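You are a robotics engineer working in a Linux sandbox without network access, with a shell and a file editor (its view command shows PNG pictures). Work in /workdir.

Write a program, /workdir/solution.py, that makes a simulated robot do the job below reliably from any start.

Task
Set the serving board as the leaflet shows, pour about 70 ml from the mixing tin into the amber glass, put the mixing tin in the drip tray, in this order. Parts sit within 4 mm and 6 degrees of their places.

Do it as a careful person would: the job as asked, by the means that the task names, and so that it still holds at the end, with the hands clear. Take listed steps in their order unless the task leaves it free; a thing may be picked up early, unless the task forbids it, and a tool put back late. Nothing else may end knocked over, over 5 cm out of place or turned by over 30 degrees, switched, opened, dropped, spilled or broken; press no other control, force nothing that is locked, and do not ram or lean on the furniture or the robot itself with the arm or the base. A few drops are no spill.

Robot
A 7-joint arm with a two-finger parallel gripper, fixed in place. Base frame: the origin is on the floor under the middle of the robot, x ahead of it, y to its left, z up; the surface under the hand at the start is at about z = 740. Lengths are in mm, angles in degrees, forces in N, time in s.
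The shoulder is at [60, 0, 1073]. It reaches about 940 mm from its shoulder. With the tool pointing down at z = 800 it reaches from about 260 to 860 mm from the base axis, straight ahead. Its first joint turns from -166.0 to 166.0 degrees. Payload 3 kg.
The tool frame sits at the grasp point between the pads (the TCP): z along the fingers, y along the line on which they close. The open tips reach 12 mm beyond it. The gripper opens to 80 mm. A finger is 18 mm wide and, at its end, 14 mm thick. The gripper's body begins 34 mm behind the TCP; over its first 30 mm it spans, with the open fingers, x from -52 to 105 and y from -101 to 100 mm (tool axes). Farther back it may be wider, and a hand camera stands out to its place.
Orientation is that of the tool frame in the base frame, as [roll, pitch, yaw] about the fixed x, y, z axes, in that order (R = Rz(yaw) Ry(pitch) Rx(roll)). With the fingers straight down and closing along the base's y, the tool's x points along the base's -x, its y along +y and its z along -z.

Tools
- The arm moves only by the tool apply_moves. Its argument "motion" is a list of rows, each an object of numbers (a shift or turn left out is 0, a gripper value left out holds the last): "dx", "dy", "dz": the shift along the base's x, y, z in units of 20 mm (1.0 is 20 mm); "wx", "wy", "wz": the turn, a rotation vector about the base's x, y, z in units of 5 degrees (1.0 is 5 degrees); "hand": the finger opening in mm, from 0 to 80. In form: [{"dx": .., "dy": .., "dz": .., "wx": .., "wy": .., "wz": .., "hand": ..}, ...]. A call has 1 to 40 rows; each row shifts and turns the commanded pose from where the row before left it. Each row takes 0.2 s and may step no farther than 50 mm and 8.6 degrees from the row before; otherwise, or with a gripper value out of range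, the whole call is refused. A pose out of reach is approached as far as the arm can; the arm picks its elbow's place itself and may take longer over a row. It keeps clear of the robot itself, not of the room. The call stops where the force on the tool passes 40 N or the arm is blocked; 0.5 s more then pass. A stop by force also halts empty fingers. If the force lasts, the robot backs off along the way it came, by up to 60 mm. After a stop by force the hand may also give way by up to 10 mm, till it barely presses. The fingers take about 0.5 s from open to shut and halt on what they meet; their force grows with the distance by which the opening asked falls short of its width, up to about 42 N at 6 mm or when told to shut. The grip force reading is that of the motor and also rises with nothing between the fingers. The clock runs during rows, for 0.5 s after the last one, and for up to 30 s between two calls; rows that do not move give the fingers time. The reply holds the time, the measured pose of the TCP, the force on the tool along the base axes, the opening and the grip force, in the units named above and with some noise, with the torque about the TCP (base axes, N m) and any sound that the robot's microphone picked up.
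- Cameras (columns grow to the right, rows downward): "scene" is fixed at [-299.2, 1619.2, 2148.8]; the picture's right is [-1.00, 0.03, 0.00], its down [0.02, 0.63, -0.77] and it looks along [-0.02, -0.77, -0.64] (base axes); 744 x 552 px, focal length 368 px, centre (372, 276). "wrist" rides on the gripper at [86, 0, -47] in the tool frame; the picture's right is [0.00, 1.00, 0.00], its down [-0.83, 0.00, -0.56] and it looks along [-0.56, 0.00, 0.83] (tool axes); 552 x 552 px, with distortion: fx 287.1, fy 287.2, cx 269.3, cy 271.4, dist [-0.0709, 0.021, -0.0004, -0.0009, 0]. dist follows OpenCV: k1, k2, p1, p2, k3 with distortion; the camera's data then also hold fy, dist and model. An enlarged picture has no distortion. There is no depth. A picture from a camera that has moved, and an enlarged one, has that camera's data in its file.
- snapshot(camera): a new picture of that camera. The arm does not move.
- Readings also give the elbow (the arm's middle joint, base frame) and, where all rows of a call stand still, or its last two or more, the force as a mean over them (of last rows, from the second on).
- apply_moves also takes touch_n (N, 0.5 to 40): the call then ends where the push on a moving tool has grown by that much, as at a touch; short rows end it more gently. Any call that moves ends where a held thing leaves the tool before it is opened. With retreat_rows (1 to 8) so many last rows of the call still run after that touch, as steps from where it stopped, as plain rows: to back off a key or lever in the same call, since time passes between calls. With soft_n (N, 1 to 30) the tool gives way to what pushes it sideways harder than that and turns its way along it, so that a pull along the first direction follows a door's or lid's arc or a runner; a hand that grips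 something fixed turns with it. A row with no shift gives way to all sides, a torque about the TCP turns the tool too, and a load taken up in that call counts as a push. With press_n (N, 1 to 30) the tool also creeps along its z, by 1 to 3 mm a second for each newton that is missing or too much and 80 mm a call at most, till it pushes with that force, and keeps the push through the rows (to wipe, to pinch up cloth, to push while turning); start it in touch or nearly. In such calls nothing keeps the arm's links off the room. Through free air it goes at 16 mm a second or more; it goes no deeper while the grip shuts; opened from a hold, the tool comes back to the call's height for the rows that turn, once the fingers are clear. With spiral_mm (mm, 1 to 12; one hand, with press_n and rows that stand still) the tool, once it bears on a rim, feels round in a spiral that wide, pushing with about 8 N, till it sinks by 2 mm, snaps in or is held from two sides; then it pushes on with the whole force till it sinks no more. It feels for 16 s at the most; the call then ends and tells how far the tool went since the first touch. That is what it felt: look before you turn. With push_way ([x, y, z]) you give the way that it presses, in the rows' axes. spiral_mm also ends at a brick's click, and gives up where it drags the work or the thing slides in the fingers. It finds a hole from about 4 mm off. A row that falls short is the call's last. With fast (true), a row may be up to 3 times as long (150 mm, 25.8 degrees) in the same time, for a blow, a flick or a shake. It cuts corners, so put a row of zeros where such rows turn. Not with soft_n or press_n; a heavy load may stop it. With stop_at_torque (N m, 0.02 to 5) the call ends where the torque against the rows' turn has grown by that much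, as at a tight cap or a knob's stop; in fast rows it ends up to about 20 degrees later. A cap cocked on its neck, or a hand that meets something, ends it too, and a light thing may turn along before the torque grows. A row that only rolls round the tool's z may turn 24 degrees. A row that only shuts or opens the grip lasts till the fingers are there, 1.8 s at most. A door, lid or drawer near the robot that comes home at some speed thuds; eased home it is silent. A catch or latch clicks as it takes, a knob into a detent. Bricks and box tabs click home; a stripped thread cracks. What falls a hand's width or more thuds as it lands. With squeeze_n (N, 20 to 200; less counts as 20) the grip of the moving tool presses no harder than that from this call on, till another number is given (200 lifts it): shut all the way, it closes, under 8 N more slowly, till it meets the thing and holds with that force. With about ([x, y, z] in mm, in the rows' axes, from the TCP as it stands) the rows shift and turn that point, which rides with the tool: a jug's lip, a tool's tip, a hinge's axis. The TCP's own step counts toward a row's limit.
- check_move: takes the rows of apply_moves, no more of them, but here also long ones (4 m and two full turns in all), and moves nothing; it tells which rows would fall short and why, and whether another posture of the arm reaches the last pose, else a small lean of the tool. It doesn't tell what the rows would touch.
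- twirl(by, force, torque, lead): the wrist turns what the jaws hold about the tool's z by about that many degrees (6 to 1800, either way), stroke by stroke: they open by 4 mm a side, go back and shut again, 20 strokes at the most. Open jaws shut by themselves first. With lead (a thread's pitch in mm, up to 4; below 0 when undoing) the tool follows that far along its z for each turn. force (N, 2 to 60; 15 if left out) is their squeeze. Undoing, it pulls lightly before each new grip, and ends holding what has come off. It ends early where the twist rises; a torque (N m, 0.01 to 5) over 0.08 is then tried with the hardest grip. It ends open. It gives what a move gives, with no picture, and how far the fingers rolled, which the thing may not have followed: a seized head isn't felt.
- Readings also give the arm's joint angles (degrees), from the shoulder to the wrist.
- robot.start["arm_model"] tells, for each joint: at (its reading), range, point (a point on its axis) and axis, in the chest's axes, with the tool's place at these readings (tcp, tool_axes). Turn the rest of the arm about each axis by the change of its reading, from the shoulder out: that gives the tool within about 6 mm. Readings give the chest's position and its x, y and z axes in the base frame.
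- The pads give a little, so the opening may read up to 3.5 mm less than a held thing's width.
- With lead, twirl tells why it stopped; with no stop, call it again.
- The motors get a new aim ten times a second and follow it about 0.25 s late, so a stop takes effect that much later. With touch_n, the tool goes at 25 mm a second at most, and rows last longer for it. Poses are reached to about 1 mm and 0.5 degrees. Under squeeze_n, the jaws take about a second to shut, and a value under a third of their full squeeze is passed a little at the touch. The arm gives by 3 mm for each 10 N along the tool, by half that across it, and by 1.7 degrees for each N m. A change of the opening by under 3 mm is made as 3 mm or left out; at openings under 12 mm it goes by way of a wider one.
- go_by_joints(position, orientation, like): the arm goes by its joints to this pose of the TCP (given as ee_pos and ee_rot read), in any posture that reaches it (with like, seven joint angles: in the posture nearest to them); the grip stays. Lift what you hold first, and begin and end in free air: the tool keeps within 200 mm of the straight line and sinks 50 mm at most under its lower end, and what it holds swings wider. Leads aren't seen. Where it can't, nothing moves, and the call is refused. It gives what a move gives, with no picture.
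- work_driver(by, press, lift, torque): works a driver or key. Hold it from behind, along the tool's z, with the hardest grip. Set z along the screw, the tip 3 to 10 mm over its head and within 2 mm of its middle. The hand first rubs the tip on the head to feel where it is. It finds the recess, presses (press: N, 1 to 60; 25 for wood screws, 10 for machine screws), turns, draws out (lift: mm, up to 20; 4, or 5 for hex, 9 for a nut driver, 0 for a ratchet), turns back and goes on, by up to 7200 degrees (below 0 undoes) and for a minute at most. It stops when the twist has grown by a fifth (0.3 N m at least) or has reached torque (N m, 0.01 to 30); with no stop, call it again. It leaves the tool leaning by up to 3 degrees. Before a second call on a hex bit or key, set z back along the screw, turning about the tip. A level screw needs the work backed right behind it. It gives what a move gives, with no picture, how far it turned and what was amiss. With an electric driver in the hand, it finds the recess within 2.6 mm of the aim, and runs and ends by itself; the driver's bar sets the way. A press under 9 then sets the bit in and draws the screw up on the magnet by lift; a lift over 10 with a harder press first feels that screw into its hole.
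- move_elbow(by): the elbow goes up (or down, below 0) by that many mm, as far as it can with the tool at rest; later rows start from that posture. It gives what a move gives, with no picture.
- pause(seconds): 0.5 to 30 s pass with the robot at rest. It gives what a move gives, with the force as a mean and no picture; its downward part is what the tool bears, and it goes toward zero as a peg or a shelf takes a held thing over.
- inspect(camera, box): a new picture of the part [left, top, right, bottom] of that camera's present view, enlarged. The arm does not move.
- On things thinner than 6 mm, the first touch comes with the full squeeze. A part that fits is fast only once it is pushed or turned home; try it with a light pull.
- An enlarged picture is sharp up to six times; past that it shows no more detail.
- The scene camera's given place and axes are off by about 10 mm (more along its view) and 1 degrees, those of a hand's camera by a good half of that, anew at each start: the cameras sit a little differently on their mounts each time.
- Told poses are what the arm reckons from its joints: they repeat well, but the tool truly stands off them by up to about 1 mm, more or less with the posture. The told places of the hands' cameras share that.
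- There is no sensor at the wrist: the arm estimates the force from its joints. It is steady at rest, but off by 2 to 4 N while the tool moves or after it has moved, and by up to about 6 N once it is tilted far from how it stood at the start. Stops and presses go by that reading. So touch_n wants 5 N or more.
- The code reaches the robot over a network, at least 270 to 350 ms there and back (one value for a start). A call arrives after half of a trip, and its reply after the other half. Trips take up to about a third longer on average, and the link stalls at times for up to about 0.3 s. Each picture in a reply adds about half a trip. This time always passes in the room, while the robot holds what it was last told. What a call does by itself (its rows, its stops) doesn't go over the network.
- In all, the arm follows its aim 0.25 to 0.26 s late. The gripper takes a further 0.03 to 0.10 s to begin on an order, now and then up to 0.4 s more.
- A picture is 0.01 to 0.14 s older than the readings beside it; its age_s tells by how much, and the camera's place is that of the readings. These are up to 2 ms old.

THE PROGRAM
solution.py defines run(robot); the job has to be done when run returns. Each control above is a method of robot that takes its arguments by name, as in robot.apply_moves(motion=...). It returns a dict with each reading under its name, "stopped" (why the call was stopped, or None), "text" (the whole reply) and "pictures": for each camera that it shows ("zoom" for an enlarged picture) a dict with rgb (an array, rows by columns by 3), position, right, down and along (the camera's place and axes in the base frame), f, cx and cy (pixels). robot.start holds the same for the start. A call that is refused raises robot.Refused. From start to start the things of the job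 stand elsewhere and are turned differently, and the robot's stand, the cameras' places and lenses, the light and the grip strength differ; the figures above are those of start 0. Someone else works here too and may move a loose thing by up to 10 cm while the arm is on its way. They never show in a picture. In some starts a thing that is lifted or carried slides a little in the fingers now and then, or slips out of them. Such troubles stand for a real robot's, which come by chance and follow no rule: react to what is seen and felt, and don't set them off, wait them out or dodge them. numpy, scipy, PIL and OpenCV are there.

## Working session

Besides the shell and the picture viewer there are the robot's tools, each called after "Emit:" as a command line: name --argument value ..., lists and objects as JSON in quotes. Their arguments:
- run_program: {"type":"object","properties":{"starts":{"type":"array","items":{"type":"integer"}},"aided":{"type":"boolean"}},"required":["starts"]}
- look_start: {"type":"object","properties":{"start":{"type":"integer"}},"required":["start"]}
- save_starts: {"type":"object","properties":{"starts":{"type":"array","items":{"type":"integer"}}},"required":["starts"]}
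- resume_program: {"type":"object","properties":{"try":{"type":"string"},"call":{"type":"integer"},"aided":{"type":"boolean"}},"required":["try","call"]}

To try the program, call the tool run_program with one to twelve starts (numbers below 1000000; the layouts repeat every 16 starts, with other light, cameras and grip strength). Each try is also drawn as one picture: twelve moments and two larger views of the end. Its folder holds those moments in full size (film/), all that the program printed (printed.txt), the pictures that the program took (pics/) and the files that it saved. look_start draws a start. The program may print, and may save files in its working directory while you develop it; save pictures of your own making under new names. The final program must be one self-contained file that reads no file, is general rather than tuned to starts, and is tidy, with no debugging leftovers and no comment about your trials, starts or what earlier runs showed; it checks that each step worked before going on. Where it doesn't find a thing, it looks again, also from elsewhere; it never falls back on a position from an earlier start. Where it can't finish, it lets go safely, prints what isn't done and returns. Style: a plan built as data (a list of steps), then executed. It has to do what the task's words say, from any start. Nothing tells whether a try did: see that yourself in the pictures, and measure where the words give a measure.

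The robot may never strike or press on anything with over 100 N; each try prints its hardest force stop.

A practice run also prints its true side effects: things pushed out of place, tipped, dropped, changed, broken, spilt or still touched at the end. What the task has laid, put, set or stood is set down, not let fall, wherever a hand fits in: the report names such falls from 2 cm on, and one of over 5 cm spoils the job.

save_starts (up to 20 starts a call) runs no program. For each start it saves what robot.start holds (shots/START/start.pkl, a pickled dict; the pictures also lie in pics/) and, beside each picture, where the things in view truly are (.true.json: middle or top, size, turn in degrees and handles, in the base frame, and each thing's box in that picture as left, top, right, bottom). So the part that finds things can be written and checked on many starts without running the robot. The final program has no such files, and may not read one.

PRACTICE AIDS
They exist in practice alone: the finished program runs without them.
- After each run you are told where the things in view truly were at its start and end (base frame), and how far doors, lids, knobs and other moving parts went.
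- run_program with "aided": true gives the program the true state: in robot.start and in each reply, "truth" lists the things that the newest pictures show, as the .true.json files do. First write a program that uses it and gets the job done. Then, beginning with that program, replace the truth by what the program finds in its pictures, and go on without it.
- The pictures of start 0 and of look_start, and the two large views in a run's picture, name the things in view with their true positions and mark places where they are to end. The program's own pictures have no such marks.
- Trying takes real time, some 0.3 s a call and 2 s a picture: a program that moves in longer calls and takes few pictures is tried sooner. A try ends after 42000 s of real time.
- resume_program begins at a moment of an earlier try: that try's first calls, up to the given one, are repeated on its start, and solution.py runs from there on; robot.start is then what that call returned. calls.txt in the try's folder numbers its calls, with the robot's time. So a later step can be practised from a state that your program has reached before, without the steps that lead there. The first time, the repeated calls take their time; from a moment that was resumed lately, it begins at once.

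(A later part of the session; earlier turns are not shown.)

View /workdir/dev/m0.png

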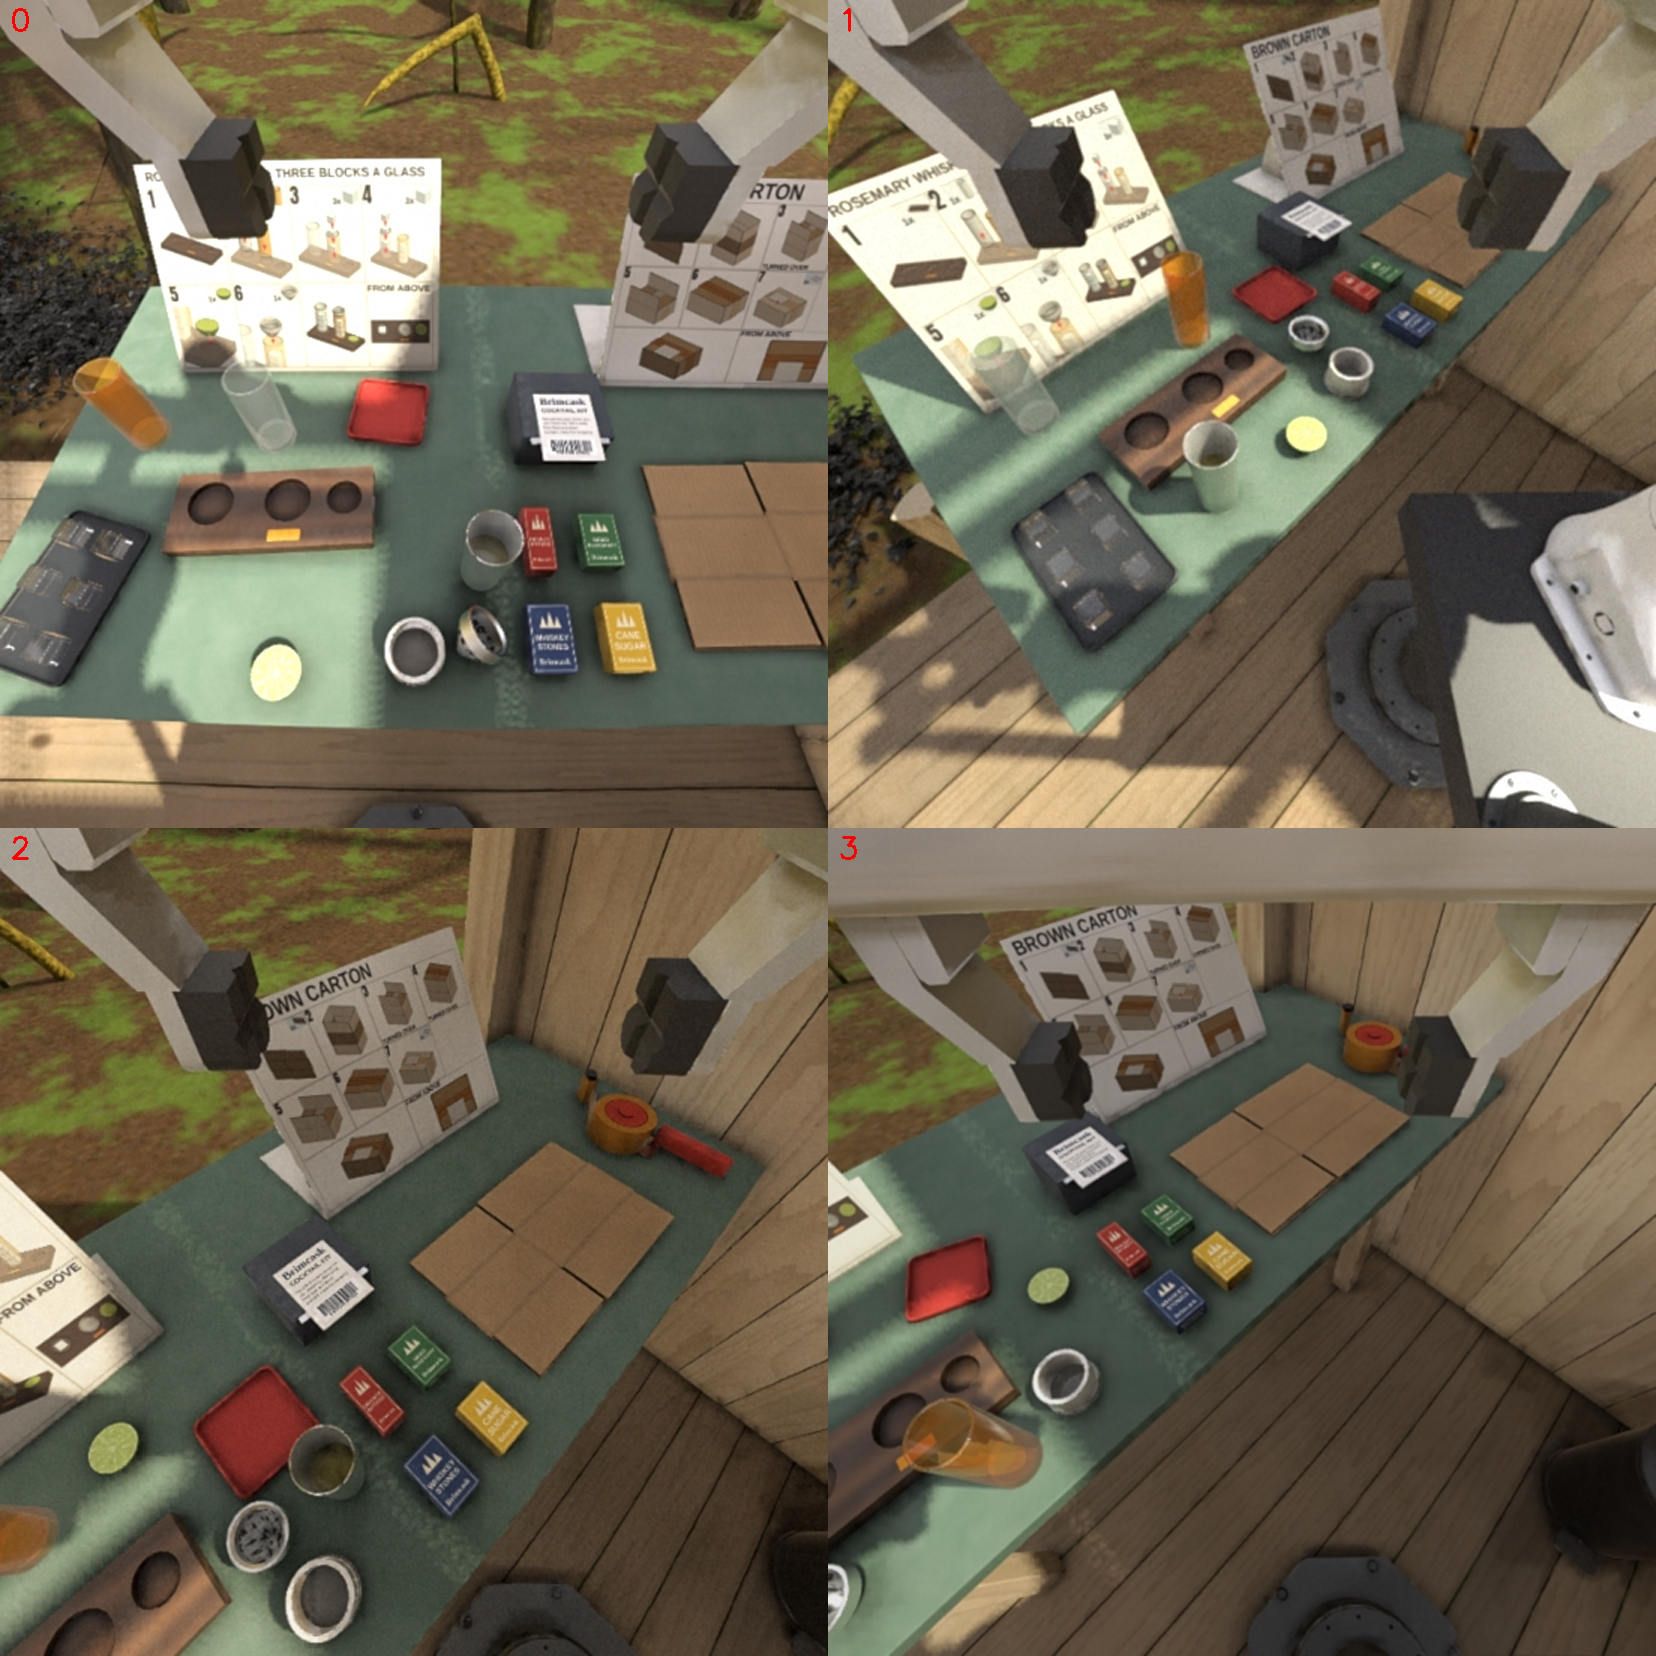

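View /workdir/dev/m1.png

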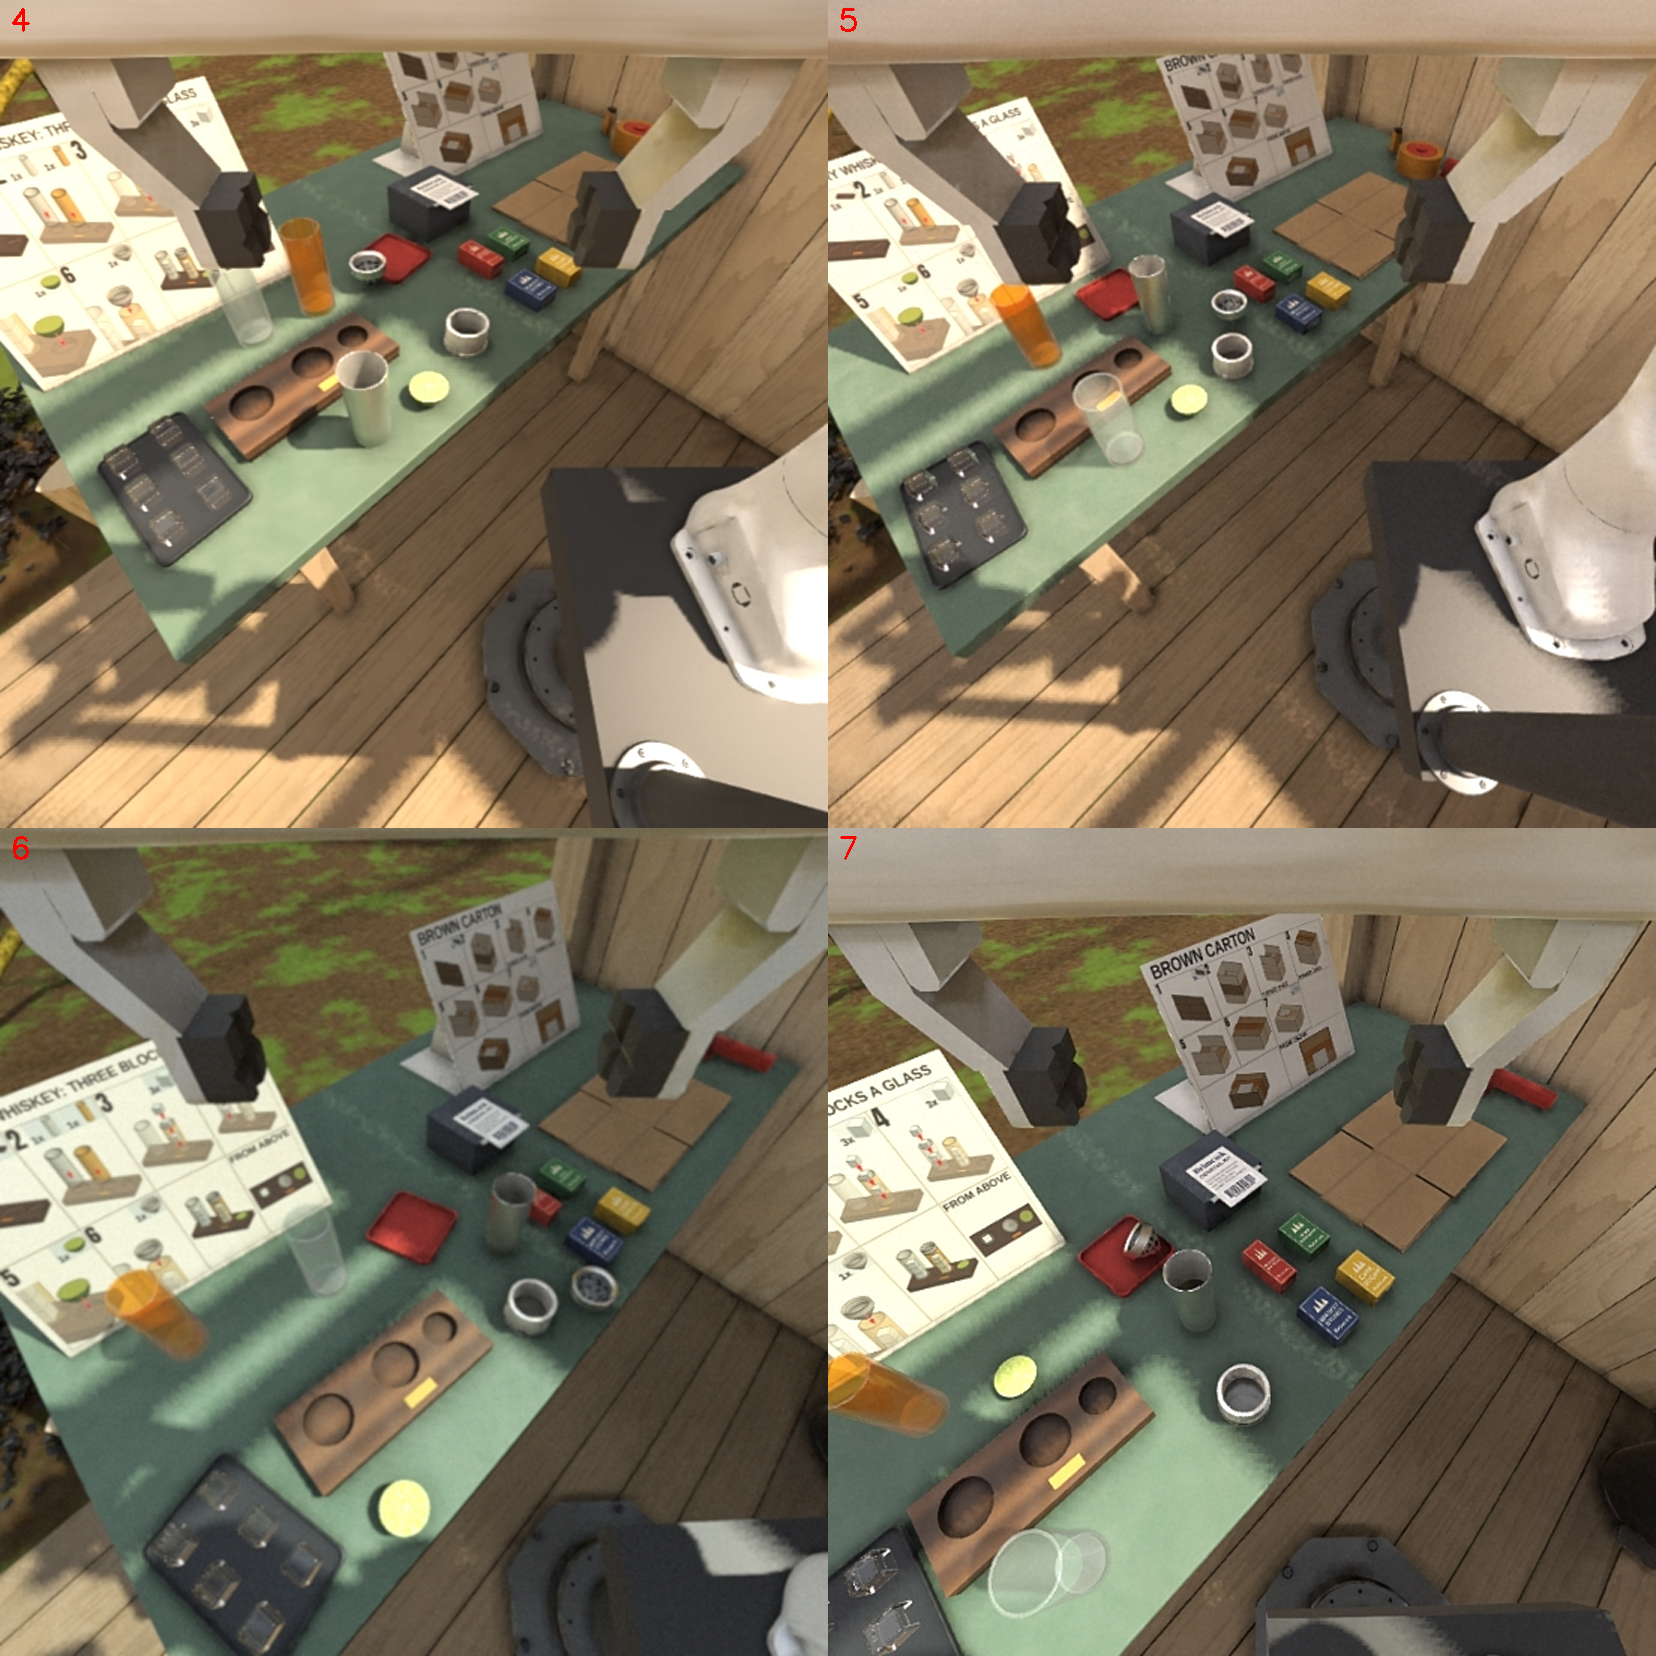

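View /workdir/dev/m2.png

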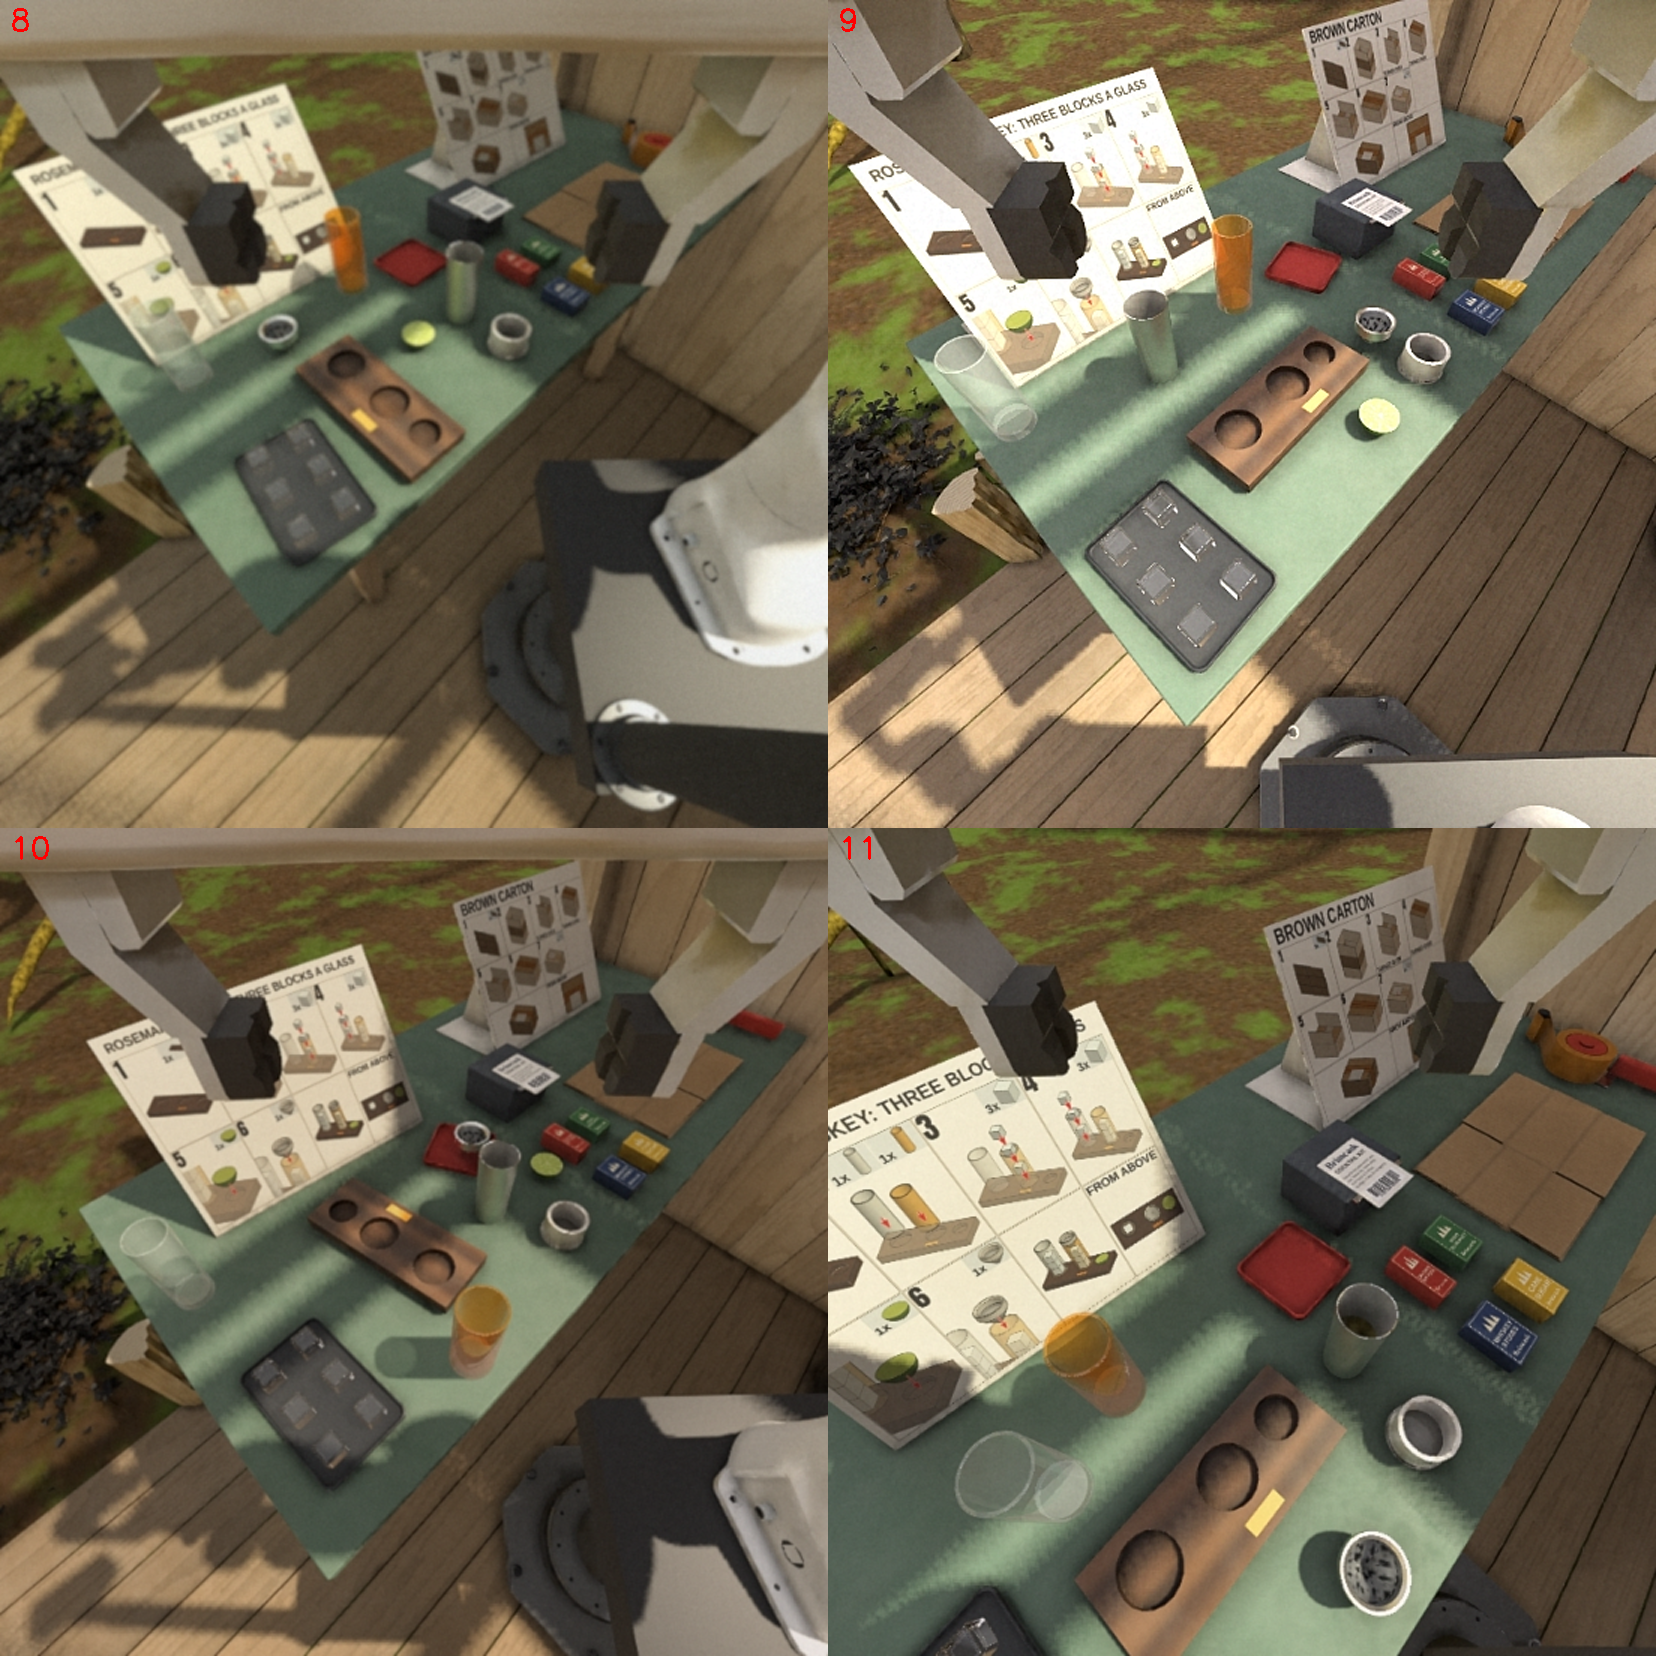

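View /workdir/dev/m3.png

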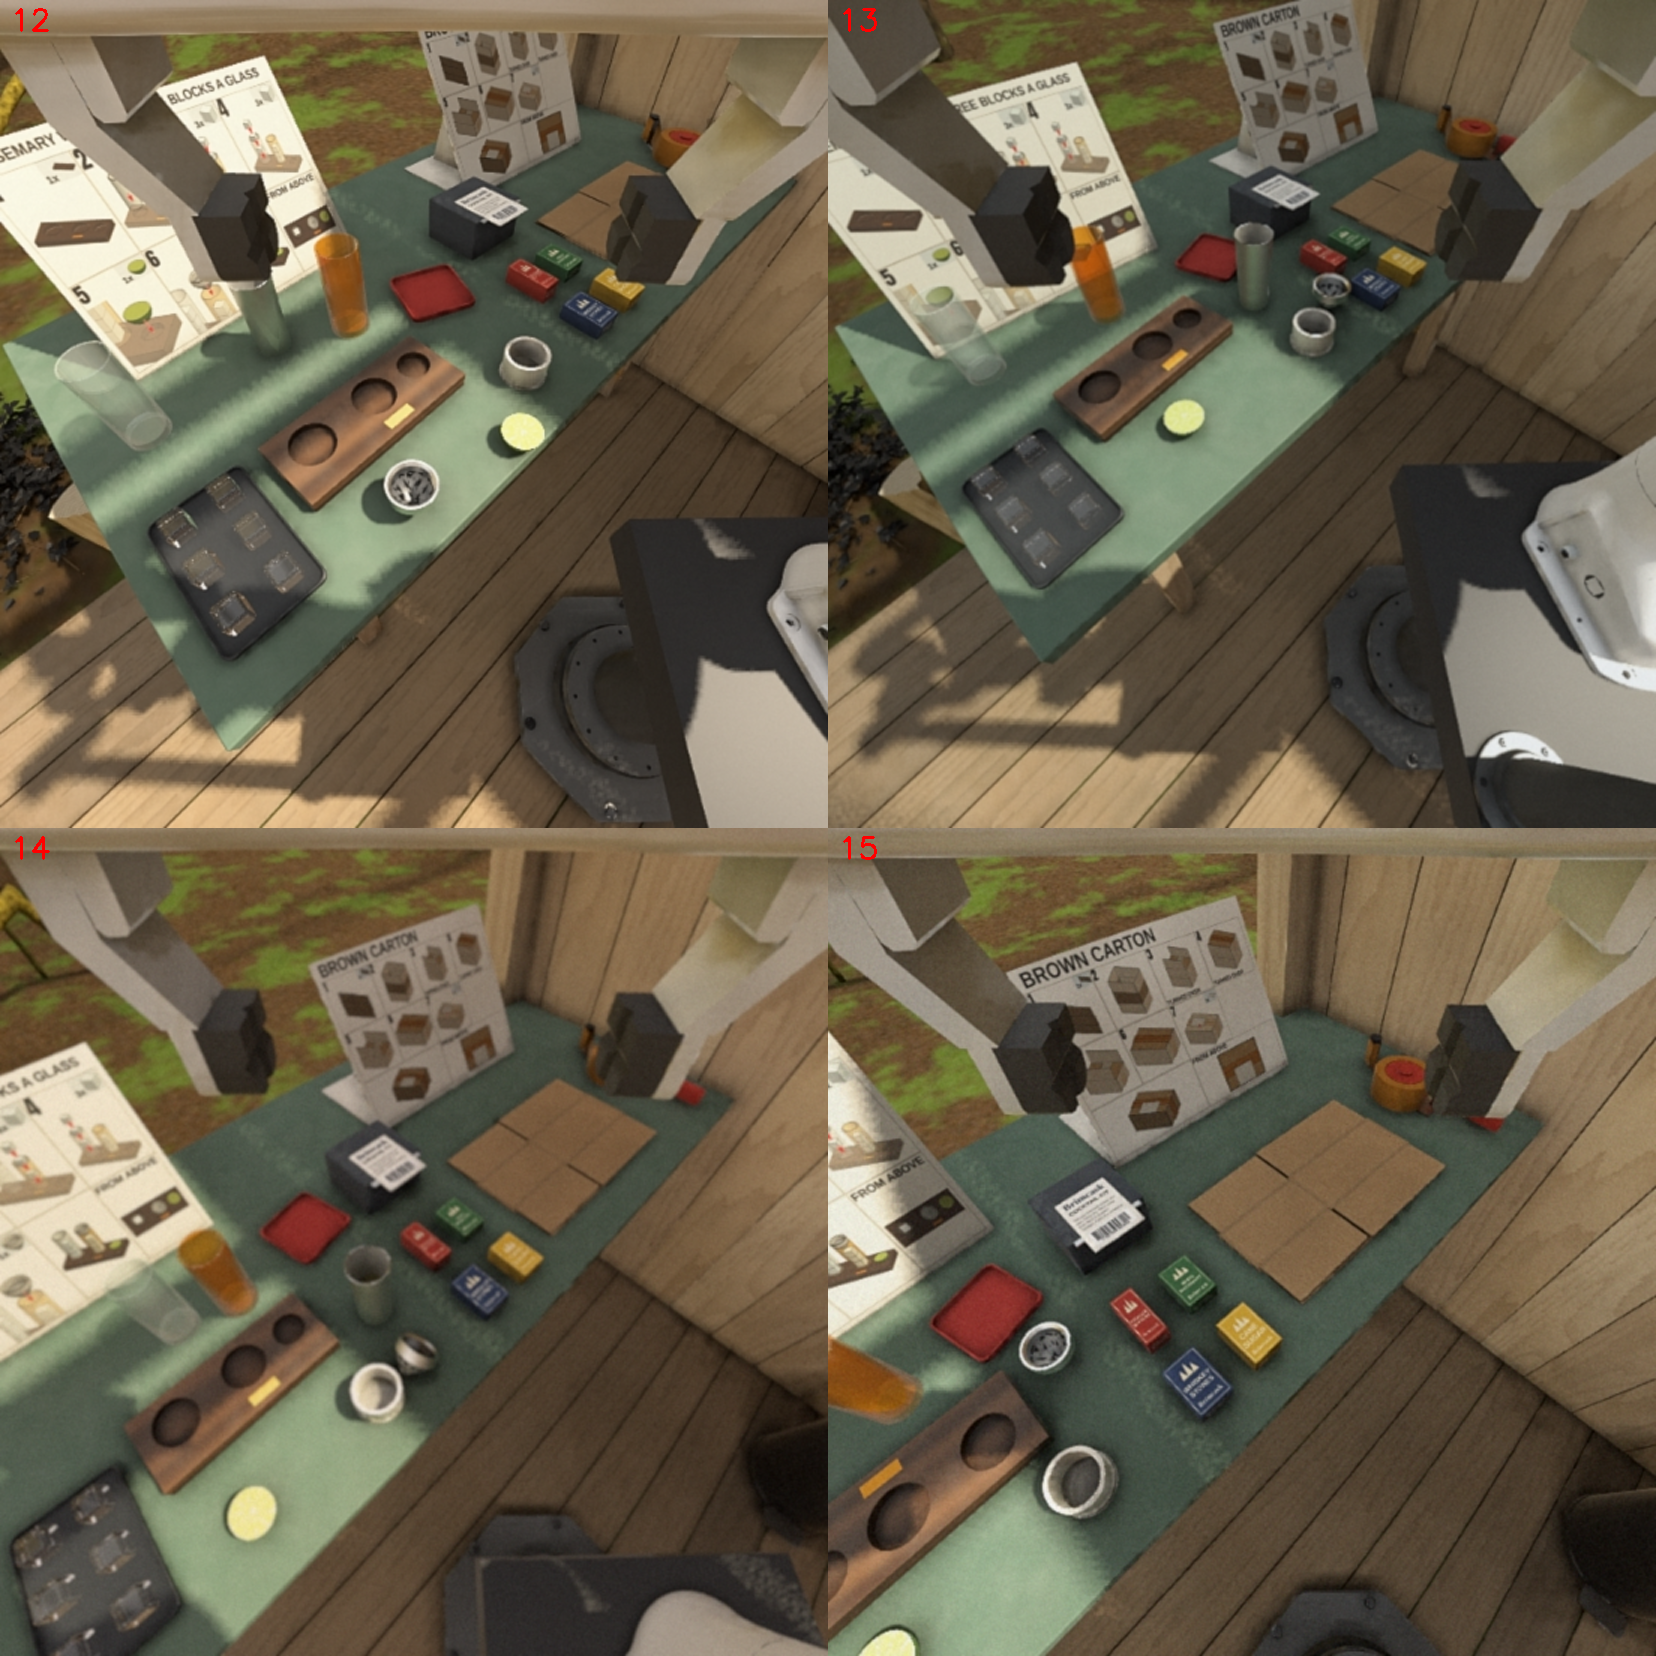

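```bash
cd /workdir; cat > dev/cams.py <<'E'
import pickle,numpy as np
from scipy.spatial.transform import Rotation as Ro
np.set_printoptions(precision=3,suppress=True,linewidth=200)
for i in range(16):
    s=pickle.load(open(f'shots/{i}/start.pkl','rb'))
    R=Ro.from_euler('xyz',s['ee_rot'],degrees=True).as_matrix()
    w=s['pictures']['wrist']
    print(i,R.T@(w['position']-s['ee_pos']),R.T@w['right'],R.T@w['along'],w['f'],w['cx'],w['cy'],w['dist'],s['joint angles'], s['arm_model']['point'][0],np.array(s['chest axes'])[0])
E
python3 dev/cams.py
```

```text
0 [ 85.8  -0.4 -46.5] [-0.001  1.     0.001] [-0.563 -0.002  0.827] 287.1 269.3 271.4 [-0.071  0.021 -0.    -0.001  0.   ] [-1.2, -19.5, -1.1, 115.1, -0.4, 84.4, -2.3] [60.0, 0.0, 0.0] [ 1. -0.  0.]
1 [ 86.2    0.17 -46.3 ] [ 0.     1.    -0.001] [-0.563  0.001  0.826] 287.1 269.3 271.4 [-0.071  0.021 -0.    -0.001  0.   ] [67.2, -29.0, 22.5, 126.3, 10.8, 81.0, 85.4] [60.0, 0.0, 0.0] [1. 0. 0.]
2 [ 85.6   0.4 -46.7] [-0.002  1.     0.   ] [-0.561 -0.001  0.828] 287.1 269.3 271.4 [-0.071  0.021 -0.    -0.001  0.   ] [30.8, -22.4, 3.8, 119.0, 1.5, 83.4, 34.2] [60.0, 0.0, 0.0] [1. 0. 0.]
3 [ 85.939  -0.243 -46.5  ] [-0.     1.    -0.002] [-0.563  0.002  0.826] 287.1 269.3 271.4 [-0.071  0.021 -0.    -0.001  0.   ] [29.4, -36.0, 3.8, 135.7, 1.9, 80.2, 31.9] [60.0, 0.0, 0.0] [1. 0. 0.]
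4 [ 85.    0.3 -45.9] [-0.001  1.     0.   ] [-0.561 -0.001  0.828] 287.1 269.3 271.4 [-0.071  0.021 -0.    -0.001  0.   ] [64.9, -36.8, 26.1, 136.4, 15.6, 77.9, 82.9] [60.0, 0.0, 0.0] [1. 0. 0.]
5 [ 85.919  -0.031 -46.65 ] [ 0.001  1.    -0.001] [-0.562  0.002  0.827] 287.1 269.3 271.4 [-0.071  0.021 -0.    -0.001  0.   ] [74.0, -31.8, 23.0, 124.4, 11.9, 85.5, 92.8] [60.0, 0.0, 0.0] [1. 0. 0.]
6 [ 85.401  -0.251 -46.7  ] [-0.003  1.    -0.   ] [-0.563 -0.001  0.827] 287.1 269.3 271.4 [-0.071  0.021 -0.    -0.001  0.   ] [63.5, -19.1, 1.9, 115.6, 0.6, 83.4, 65.3] [60.0, 0.0, 0.0] [1. 0. 0.]
7 [ 85.619   0.069 -46.35 ] [ 0.  1. -0.] [-0.562  0.     0.827] 287.1 269.3 271.4 [-0.071  0.021 -0.    -0.001  0.   ] [34.1, -36.5, 5.1, 129.4, 2.9, 87.0, 38.0] [60.0, 0.0, 0.0] [1. 0. 0.]
8 [ 85.6    -0.151 -46.6  ] [-0.001  1.     0.   ] [-0.562 -0.     0.827] 287.1 269.3 271.4 [-0.071  0.021 -0.    -0.001  0.   ] [73.7, -34.0, 22.8, 128.5, 12.6, 83.5, 91.5] [60.0, 0.0, 0.0] [1. 0. 0.]
9 [ 85.7  -0.1 -46.9] [ 0.001  1.    -0.   ] [-0.562  0.     0.827] 287.1 269.3 271.4 [-0.071  0.021 -0.    -0.001  0.   ] [57.8, -41.9, -8.7, 141.3, -5.8, 80.4, 52.3] [60.0, 0.0, 0.0] [1. 0. 0.]
10 [ 85.4     0.117 -46.6  ] [ 0.001  1.    -0.001] [-0.562  0.001  0.827] 287.1 269.3 271.4 [-0.071  0.021 -0.    -0.001  0.   ] [74.8, -26.4, 6.2, 122.5, 2.8, 83.9, 79.9] [60.0, 0.0, 0.0] [1. 0. 0.]
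11 [ 85.6     0.049 -46.6  ] [-0.002  1.    -0.   ] [-0.563 -0.001  0.827] 287.1 269.3 271.4 [-0.071  0.021 -0.    -0.001  0.   ] [50.8, -15.2, 1.5, 119.8, 0.4, 75.3, 52.1] [60.0, 0.0, 0.0] [1. 0. 0.]
12 [ 85.8  -0.4 -46.7] [0.001 1.    0.002] [-0.562 -0.001  0.828] 287.1 269.3 271.4 [-0.071  0.021 -0.    -0.001  0.   ] [66.5, -21.9, 19.5, 128.1, 7.5, 72.8, 82.4] [60.0, 0.0, 0.0] [1. 0. 0.]
13 [ 85.799   0.204 -46.902] [ 0.001  1.    -0.   ] [-0.562  0.001  0.827] 287.1 269.3 271.4 [-0.071  0.021 -0.    -0.001  0.   ] [69.8, -29.6, 24.7, 129.4, 12.2, 78.5, 88.9] [60.0, 0.0, 0.0] [1. 0. 0.]
14 [ 86.082  -0.082 -46.85 ] [ 0.  1. -0.] [-0.563  0.     0.826] 287.1 269.3 271.4 [-0.071  0.021 -0.    -0.001  0.   ] [44.4, -35.7, 5.1, 124.9, 3.0, 90.8, 48.4] [60.0, 0.0, 0.0] [1. 0. 0.]
15 [ 85.7    0.25 -46.6 ] [-0.     1.    -0.001] [-0.562  0.001  0.827] 287.1 269.3 271.4 [-0.071  0.021 -0.    -0.001  0.   ] [26.5, -26.1, 2.5, 125.6, 1.1, 80.4, 28.5] [60.0, 0.0, 0.0] [1. 0. 0.]
```

```bash
cd /workdir; cat > solution.py <<'E'
import numpy as np, time
from scipy.spatial.transform import Rotation as Ro
from PIL import Image
def Rof(r): return Ro.from_euler('xyz',r['ee_rot'],degrees=True).as_matrix()
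def campose(eye,target):
    # tool pose with camera at eye looking at target
    a=np.array(target,float)-eye; a/=np.linalg.norm(a)
    h=np.array([a[0],a[1],0]); h/=np.linalg.norm(h)
    right=np.array([-h[1],h[0],0]); down=np.cross(a,right)
    C=np.array([right,down,a]).T
    Ct=np.array([[0,1,0],[-0.827,0,-0.562],[-0.562,0,0.827]]).T
    R=Ro.from_matrix(C@Ct.T).as_matrix()
    return np.array(eye)-R@[85.8,0,-46.6],R
def run(robot):
    print([m for m in dir(robot) if not m.startswith('_')])
    def go(p,R):
        t=time.time()
        r=robot.go_by_joints(position=list(map(float,p)),orientation=list(map(float,Ro.from_matrix(R).as_euler('xyz',degrees=True))))
        print(r['text'],list(r['pictures']),time.time()-t)
        return r
    def save(r,n,c):
        Image.fromarray(r['pictures'][c]['rgb'][::-1,::-1]).save(n+'.png')
    go(*campose(np.array([560,200,1130.]),[1000,200,900]))
    t=time.time();r=robot.snapshot(camera='wrist'); save(r,'leaf','wrist');print(r['text'],time.time()-t)
    t=time.time();r=robot.inspect(camera='wrist',box=[130,140,410,420]); save(r,'leafz','zoom');print(r['text'],time.time()-t,{k:(v if k!='rgb' else v.shape) for k,v in r['pictures']['zoom'].items()})
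    t=time.time();r=robot.apply_moves(motion=[{'dz':0.5}]);print(r['text'],list(r['pictures']),time.time()-t)
    print(r.get('truth'))
    print(robot.check_move(motion=[{'dx':30}]))
    for n,tg in dict(strainer=[482,-71,760],lime=[449,139,755],board=[634,179,760],ice=[530,420,760],tin=[564,-85,830]).items():
        tg=np.array(tg,float); u=tg*[1,1,0]; u/=np.linalg.norm(u)
        go(*campose(tg-u*110+[0,0,230],tg))
        r=robot.snapshot(camera='wrist'); save(r,n,'wrist')
        w={'board':170,'ice':140}.get(n,70)
        r=robot.inspect(camera='wrist',box=[270-w,271-w,270+w,271+w]); save(r,n+'z','zoom')
E
```

```text
(no output)
```

Emit:
run_program --starts '[0]' --aided true

```text
start 0: the program ran to its end; ended at 23 s after 20 calls; force stops 0; side effects: none; picture: runs/002_start0/film.png
truly, at the start (base frame, mm): serving board middle [634.0, 179.0, 752.0], turned -86.0 degrees; amber glass middle [755.0, 392.0, 810.0], turned -177.0 degrees; soda glass middle [752.0, 201.0, 810.0], turned -73.0 degrees; ice block middle [478.0, 461.0, 758.0], turned -104.0 degrees; ice block middle [463.0, 403.0, 758.0], turned -104.0 degrees; ice block middle [536.0, 447.0, 758.0], turned -104.0 degrees; ice block middle [522.0, 389.0, 758.0], turned -104.0 degrees; ice block middle [594.0, 433.0, 758.0], turned -104.0 degrees; ice block middle [580.0, 374.0, 758.0], turned -104.0 degrees; cone strainer middle [482.0, -71.0, 758.0], turned 7.0 degrees; garnish lime middle [449.0, 139.0, 752.0], turned 168.0 degrees; mixing tin middle [564.0, -85.0, 803.0], turned 4.0 degrees; serve drips top [797.0, 37.0, 744.0], turned 173.0 degrees
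truly, at the end (base frame, mm): serving board middle [634.0, 179.0, 752.0], turned -86.0 degrees; amber glass middle [755.0, 392.0, 810.0], turned -177.0 degrees; soda glass middle [752.0, 201.0, 810.0], turned -73.0 degrees; ice block middle [478.0, 461.0, 758.0], turned -104.0 degrees; ice block middle [463.0, 403.0, 758.0], turned -104.0 degrees; ice block middle [536.0, 447.0, 758.0], turned -104.0 degrees; ice block middle [522.0, 389.0, 758.0], turned -104.0 degrees; ice block middle [594.0, 433.0, 758.0], turned -104.0 degrees; ice block middle [580.0, 374.0, 758.0], turned -104.0 degrees; cone strainer middle [482.0, -71.0, 758.0], turned 7.0 degrees; garnish lime middle [449.0, 139.0, 752.0], turned 168.0 degrees; mixing tin middle [564.0, -85.0, 803.0], turned 4.0 degrees; serve drips top [797.0, 37.0, 744.0], turned 173.0 degrees; whiskey stones box middle [485.0, -155.0, 753.0], turned -90.0 degrees; strainer rest middle [472.0, -7.0, 760.0], turned -67.0 degrees; bitters box middle [595.0, -155.0, 756.0], turned -90.0 degrees
e': [59.0, 58.0, 45.0], 'yaw': 7.0, 'tilt': 51, 'foot_top_z': [712.0, 804.0]}, {'name': 'garnish lime', 'centre': [449.0, 139.0, 752.0], 'size': [52.0, 52.0, 23.0], 'yaw': 168.0, 'tilt': 0, 'foot_top_z': [740.0, 763.0]}, {'name': 'mixing tin', 'centre': [564.0, -85.0, 803.0], 'size': [56.0, 56.0, 125.0], 'yaw': 4.0, 'tilt': 0, 'foot_top_z': [740.0, 865.0]}, {'name': 'serve drips', 'top': [797.0, 37.0, 744.0], 'size': [102.0, 102.0], 'yaw': 173.0}, {'name': 'leaflet', 'centre': [973.0, 175.0, 873.0], 'size': [420.0, 193.0, 265.0], 'yaw': -89.0, 'tilt': 0, 'foot_top_z': [740.0, 1005.0]}], 'pictures': {}}
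t: 7.9
ee_pos: [451.1, -65.9, 930.9]
ee_rot: [180.0, -8.7, 171.5]
contact_force: [1.9, -1.8, 0.1]
ft_torque: [0.11, 0.01, -0.02]
opening: 79.9
gripper_force: 0.0
joint angles: [-9.7, -8.2, 0.1, 149.6, -0.1, 47.3, -0.9]
elbow: [95.9, -6.0, 1397.9]
chest position: [0.0, 0.1, 1073.0]
chest axes: [[1.0, 0.0, 0.0], [0.0, 1.0, 0.0], [0.0, 0.0, 1.0]] [] 1.465864896774292
t: 10.8
ee_pos: [417.7, 131.1, 925.9]
ee_rot: [-179.8, -8.7, -162.7]
contact_force: [2.2, -1.9, -0.4]
ft_torque: [0.27, 0.14, -0.24]
opening: 79.9
gripper_force: 0.0
joint angles: [6.1, -10.3, 14.3, 152.6, 3.8, 46.2, -0.2]
elbow: [80.0, 23.2, 1398.0]
chest position: [0.0, 0.2, 1073.0]
chest axes: [[1.0, 0.0001, -0.0001], [-0.0001, 1.0, -0.0001], [0.0001, 0.0001, 1.0]] [] 0.8983745574951172
t: 15.4
ee_pos: [602.9, 170.0, 931.2]
ee_rot: [-180.0, -8.6, -164.2]
contact_force: [0.5, 1.0, -0.6]
ft_torque: [-0.1, -0.03, -0.05]
opening: 79.9
gripper_force: 0.0
joint angles: [18.9, 17.7, -1.7, 115.0, 0.9, 55.9, 1.0]
elbow: [225.9, 54.0, 1349.1]
chest position: [0.0, 0.1, 1073.0]
chest axes: [[1.0, 0.0, 0.0], [0.0, 1.0, 0.0], [0.0, 0.0, 1.0]] [] 1.403163194656372
t: 18.3
ee_pos: [503.7, 400.9, 931.6]
ee_rot: [-180.0, -8.7, -141.6]
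contact_force: [1.8, -2.4, 0.3]
ft_torque: [0.49, 0.15, -0.21]
opening: 79.9
gripper_force: 0.0
joint angles: [33.1, 22.5, 9.6, 108.0, -3.6, 58.6, 6.0]
elbow: [216.9, 119.0, 1334.0]
chest position: [0.0, 0.2, 1073.0]
chest axes: [[1.0, 0.0003, 0.0], [-0.0003, 1.0, 0.0], [0.0, 0.0, 1.0]] [] 0.8461003303527832
t: 21.7
ee_pos: [531.4, -80.9, 1001.7]
ee_rot: [179.7, -8.7, 171.4]
contact_force: [2.1, -0.7, 0.0]
ft_torque: [0.24, 0.13, 0.06]
opening: 79.9
gripper_force: 0.0
joint angles: [4.1, -2.3, -13.8, 130.4, -0.4, 60.6, -0.8]
elbow: [128.0, -15.2, 1392.0]
chest position: [-0.1, -0.0, 1073.0]
chest axes: [[1.0, -0.0003, 0.0], [0.0003, 1.0, 0.0], [0.0, 0.0, 1.0]] [] 1.103210687637329
```

```bash
cd /workdir; ls -R runs/002_start0 | head -70; cut -c1-400 runs/002_start0/printed.txt | head -90 | grep -v -e '^chest' -e '^elbow' -e '^joint' -e '^gripper' -e '^ft_' -e '^opening'; cat runs/002_start0/calls.txt | cut -c1-150 | head
```

```text
runs/002_start0:
board.png
boardz.png
calls.txt
film
film.png
ice.png
icez.png
leaf.png
leafz.png
lime.png
limez.png
pics
printed.txt
solution.py
strainer.png
strainerz.png
tin.png
tinz.png

runs/002_start0/film:
00_0s.png
01_0s.png
02_5s.png
03_5s.png
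04_11s.png
05_11s.png
06_16s.png
07_16s.png
08_22s.png
09_22s.png
10_23s.png
11_23s.png

runs/002_start0/pics:
000_scene.json
000_scene.png
000_wrist.json
000_wrist.png
002_wrist.json
002_wrist.png
003_zoom.json
003_zoom.png
008_wrist.json
008_wrist.png
009_zoom.json
009_zoom.png
012_wrist.json
012_wrist.png
013_zoom.json
013_zoom.png
015_wrist.json
015_wrist.png
016_zoom.json
016_zoom.png
019_wrist.json
019_wrist.png
020_zoom.json
020_zoom.png
023_wrist.json
023_wrist.png
024_zoom.json
024_zoom.png
['Refused', 'start']
t: 2.2
ee_pos: [657.3, 200.5, 1129.6]
ee_rot: [-179.8, 27.9, -179.8]
contact_force: [0.1, -3.0, 2.9]
taken 1.2081937789916992
1.91 times; it has an f, cx and cy of its own 0.9281063079833984 {'position': array([ 559.6,  199.8, 1130.6]), 'right': array([-0.0014,  1.    , -0.0037]), 'down': array([0.466 , 0.004 , 0.8848]), 'along': array([ 8.848e-01, -4.000e-04, -4.660e-01]), 'f': 547.7, 'cx': 274.0, 'cy': 258.3, 'age_s': 0.053, 'rgb': (552, 552, 3)}
t: 4.8
ee_pos: [657.6, 200.1, 1139.2]
ee_rot: [-179.9, 27.9, -179.8]
contact_force: [-0.8, -0.4, 1.6]
[{'name': 'serving board', 'centre': [634.0, 179.0, 752.0], 'size': [260.0, 105.0, 24.0], 'yaw': -86.0, 'tilt': 0, 'foot_top_z': [740.0, 764.0]}, {'name': 'amber glass', 'centre': [755.0, 392.0, 810.0], 'size': [58.0, 58.0, 140.0], 'yaw': -177.0, 'tilt': 0, 'foot_top_z': [740.0, 880.0]}, {'name': 'soda glass', 'centre': [752.0, 201.0, 810.0], 'size': [58.0, 58.0, 140.0], 'yaw': -73.0, 'tilt': 0, '
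{'stopped': None, 'text': 'would fall short: row 1 (row 1: the arm is stretched; short by 360.0 mm and 0.0 degrees; no clear posture reaches the last pose from here)', 'would fall short': 'row 1 (row 1: the arm is stretched; short by 360.0 mm and 0.0 degrees; no clear posture reaches the last pose from here)', 'truth': [{'name': 'serving board', 'centre': [634.0, 179.0, 752.0], 'size': [260.0, 105
t: 7.9
ee_pos: [451.1, -65.9, 930.9]
ee_rot: [180.0, -8.7, 171.5]
contact_force: [1.9, -1.8, 0.1]
t: 10.8
ee_pos: [417.7, 131.1, 925.9]
ee_rot: [-179.8, -8.7, -162.7]
contact_force: [2.2, -1.9, -0.4]
t: 15.4
ee_pos: [602.9, 170.0, 931.2]
ee_rot: [-180.0, -8.6, -164.2]
contact_force: [0.5, 1.0, -0.6]
t: 18.3
ee_pos: [503.7, 400.9, 931.6]
ee_rot: [-180.0, -8.7, -141.6]
contact_force: [1.8, -2.4, 0.3]
t: 21.7
ee_pos: [531.4, -80.9, 1001.7]
ee_rot: [179.7, -8.7, 171.4]
contact_force: [2.1, -0.7, 0.0]
1 2.2 s go_by_joints
2 2.7 s snapshot
3 3.4 s inspect
4 4.8 s apply_moves
5 5.1 s check_move
6 7.9 s go_by_joints
7 8.3 s snapshot
8 9.0 s inspect
9 10.8 s go_by_joints
10 11.1 s snapshot
```

```bash
cd /workdir; grep -n -A14 '^t: 4.8' runs/002_start0/printed.txt | cut -c1-250; cat > dev/cat.py <<'E'
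import sys,numpy as np
from PIL import Image
out,cols,scale=sys.argv[1],int(sys.argv[2]),float(sys.argv[3])
ims=[Image.open(f).convert('RGB') for f in sys.argv[4:]]
ims=[i.resize((int(i.width*scale),int(i.height*scale)),Image.LANCZOS) for i in ims]
w=max(i.width for i in ims);h=max(i.height for i in ims)
rows=(len(ims)+cols-1)//cols
M=Image.new('RGB',(w*cols,h*rows))
for k,i in enumerate(ims): M.paste(i,(k%cols*w,k//cols*h))
M.save(out)
E
cd runs/002_start0; python3 ../../dev/cat.py ../../dev/v.png 3 1 leafz.png strainerz.png limez.png boardz.png icez.png tinz.png
```

```text
15:t: 4.8
16-ee_pos: [657.6, 200.1, 1139.2]
17-ee_rot: [-179.9, 27.9, -179.8]
18-contact_force: [-0.8, -0.4, 1.6]
19-ft_torque: [-0.12, 0.15, -0.08]
20-opening: 79.9
21-gripper_force: 0.0
22-joint angles: [14.8, -0.2, 5.1, 117.5, -15.3, 37.2, 29.9]
23-elbow: [137.1, 28.1, 1389.1]
24-joints allow a turn about the tool's z of: [80.0, -230.0]
25-chest position: [0.1, 0.1, 1073.0]
26-chest axes: [[1.0, 0.0, 0.0], [0.0, 1.0, 0.0], [0.0, 0.0, 1.0]] [] 0.5377926826477051
27-[{'name': 'serving board', 'centre': [634.0, 179.0, 752.0], 'size': [260.0, 105.0, 24.0], 'yaw': -86.0, 'tilt': 0, 'foot_top_z': [740.0, 764.0]}, {'name': 'amber glass', 'centre': [755.0, 392.0, 810.0], 'size': [58.0, 58.0, 140.0], 'yaw': -177.0, 
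28-{'stopped': None, 'text': 'would fall short: row 1 (row 1: the arm is stretched; short by 360.0 mm and 0.0 degrees; no clear posture reaches the last pose from here)', 'would fall short': 'row 1 (row 1: the arm is stretched; short by 360.0 mm and 
29-t: 7.9
```

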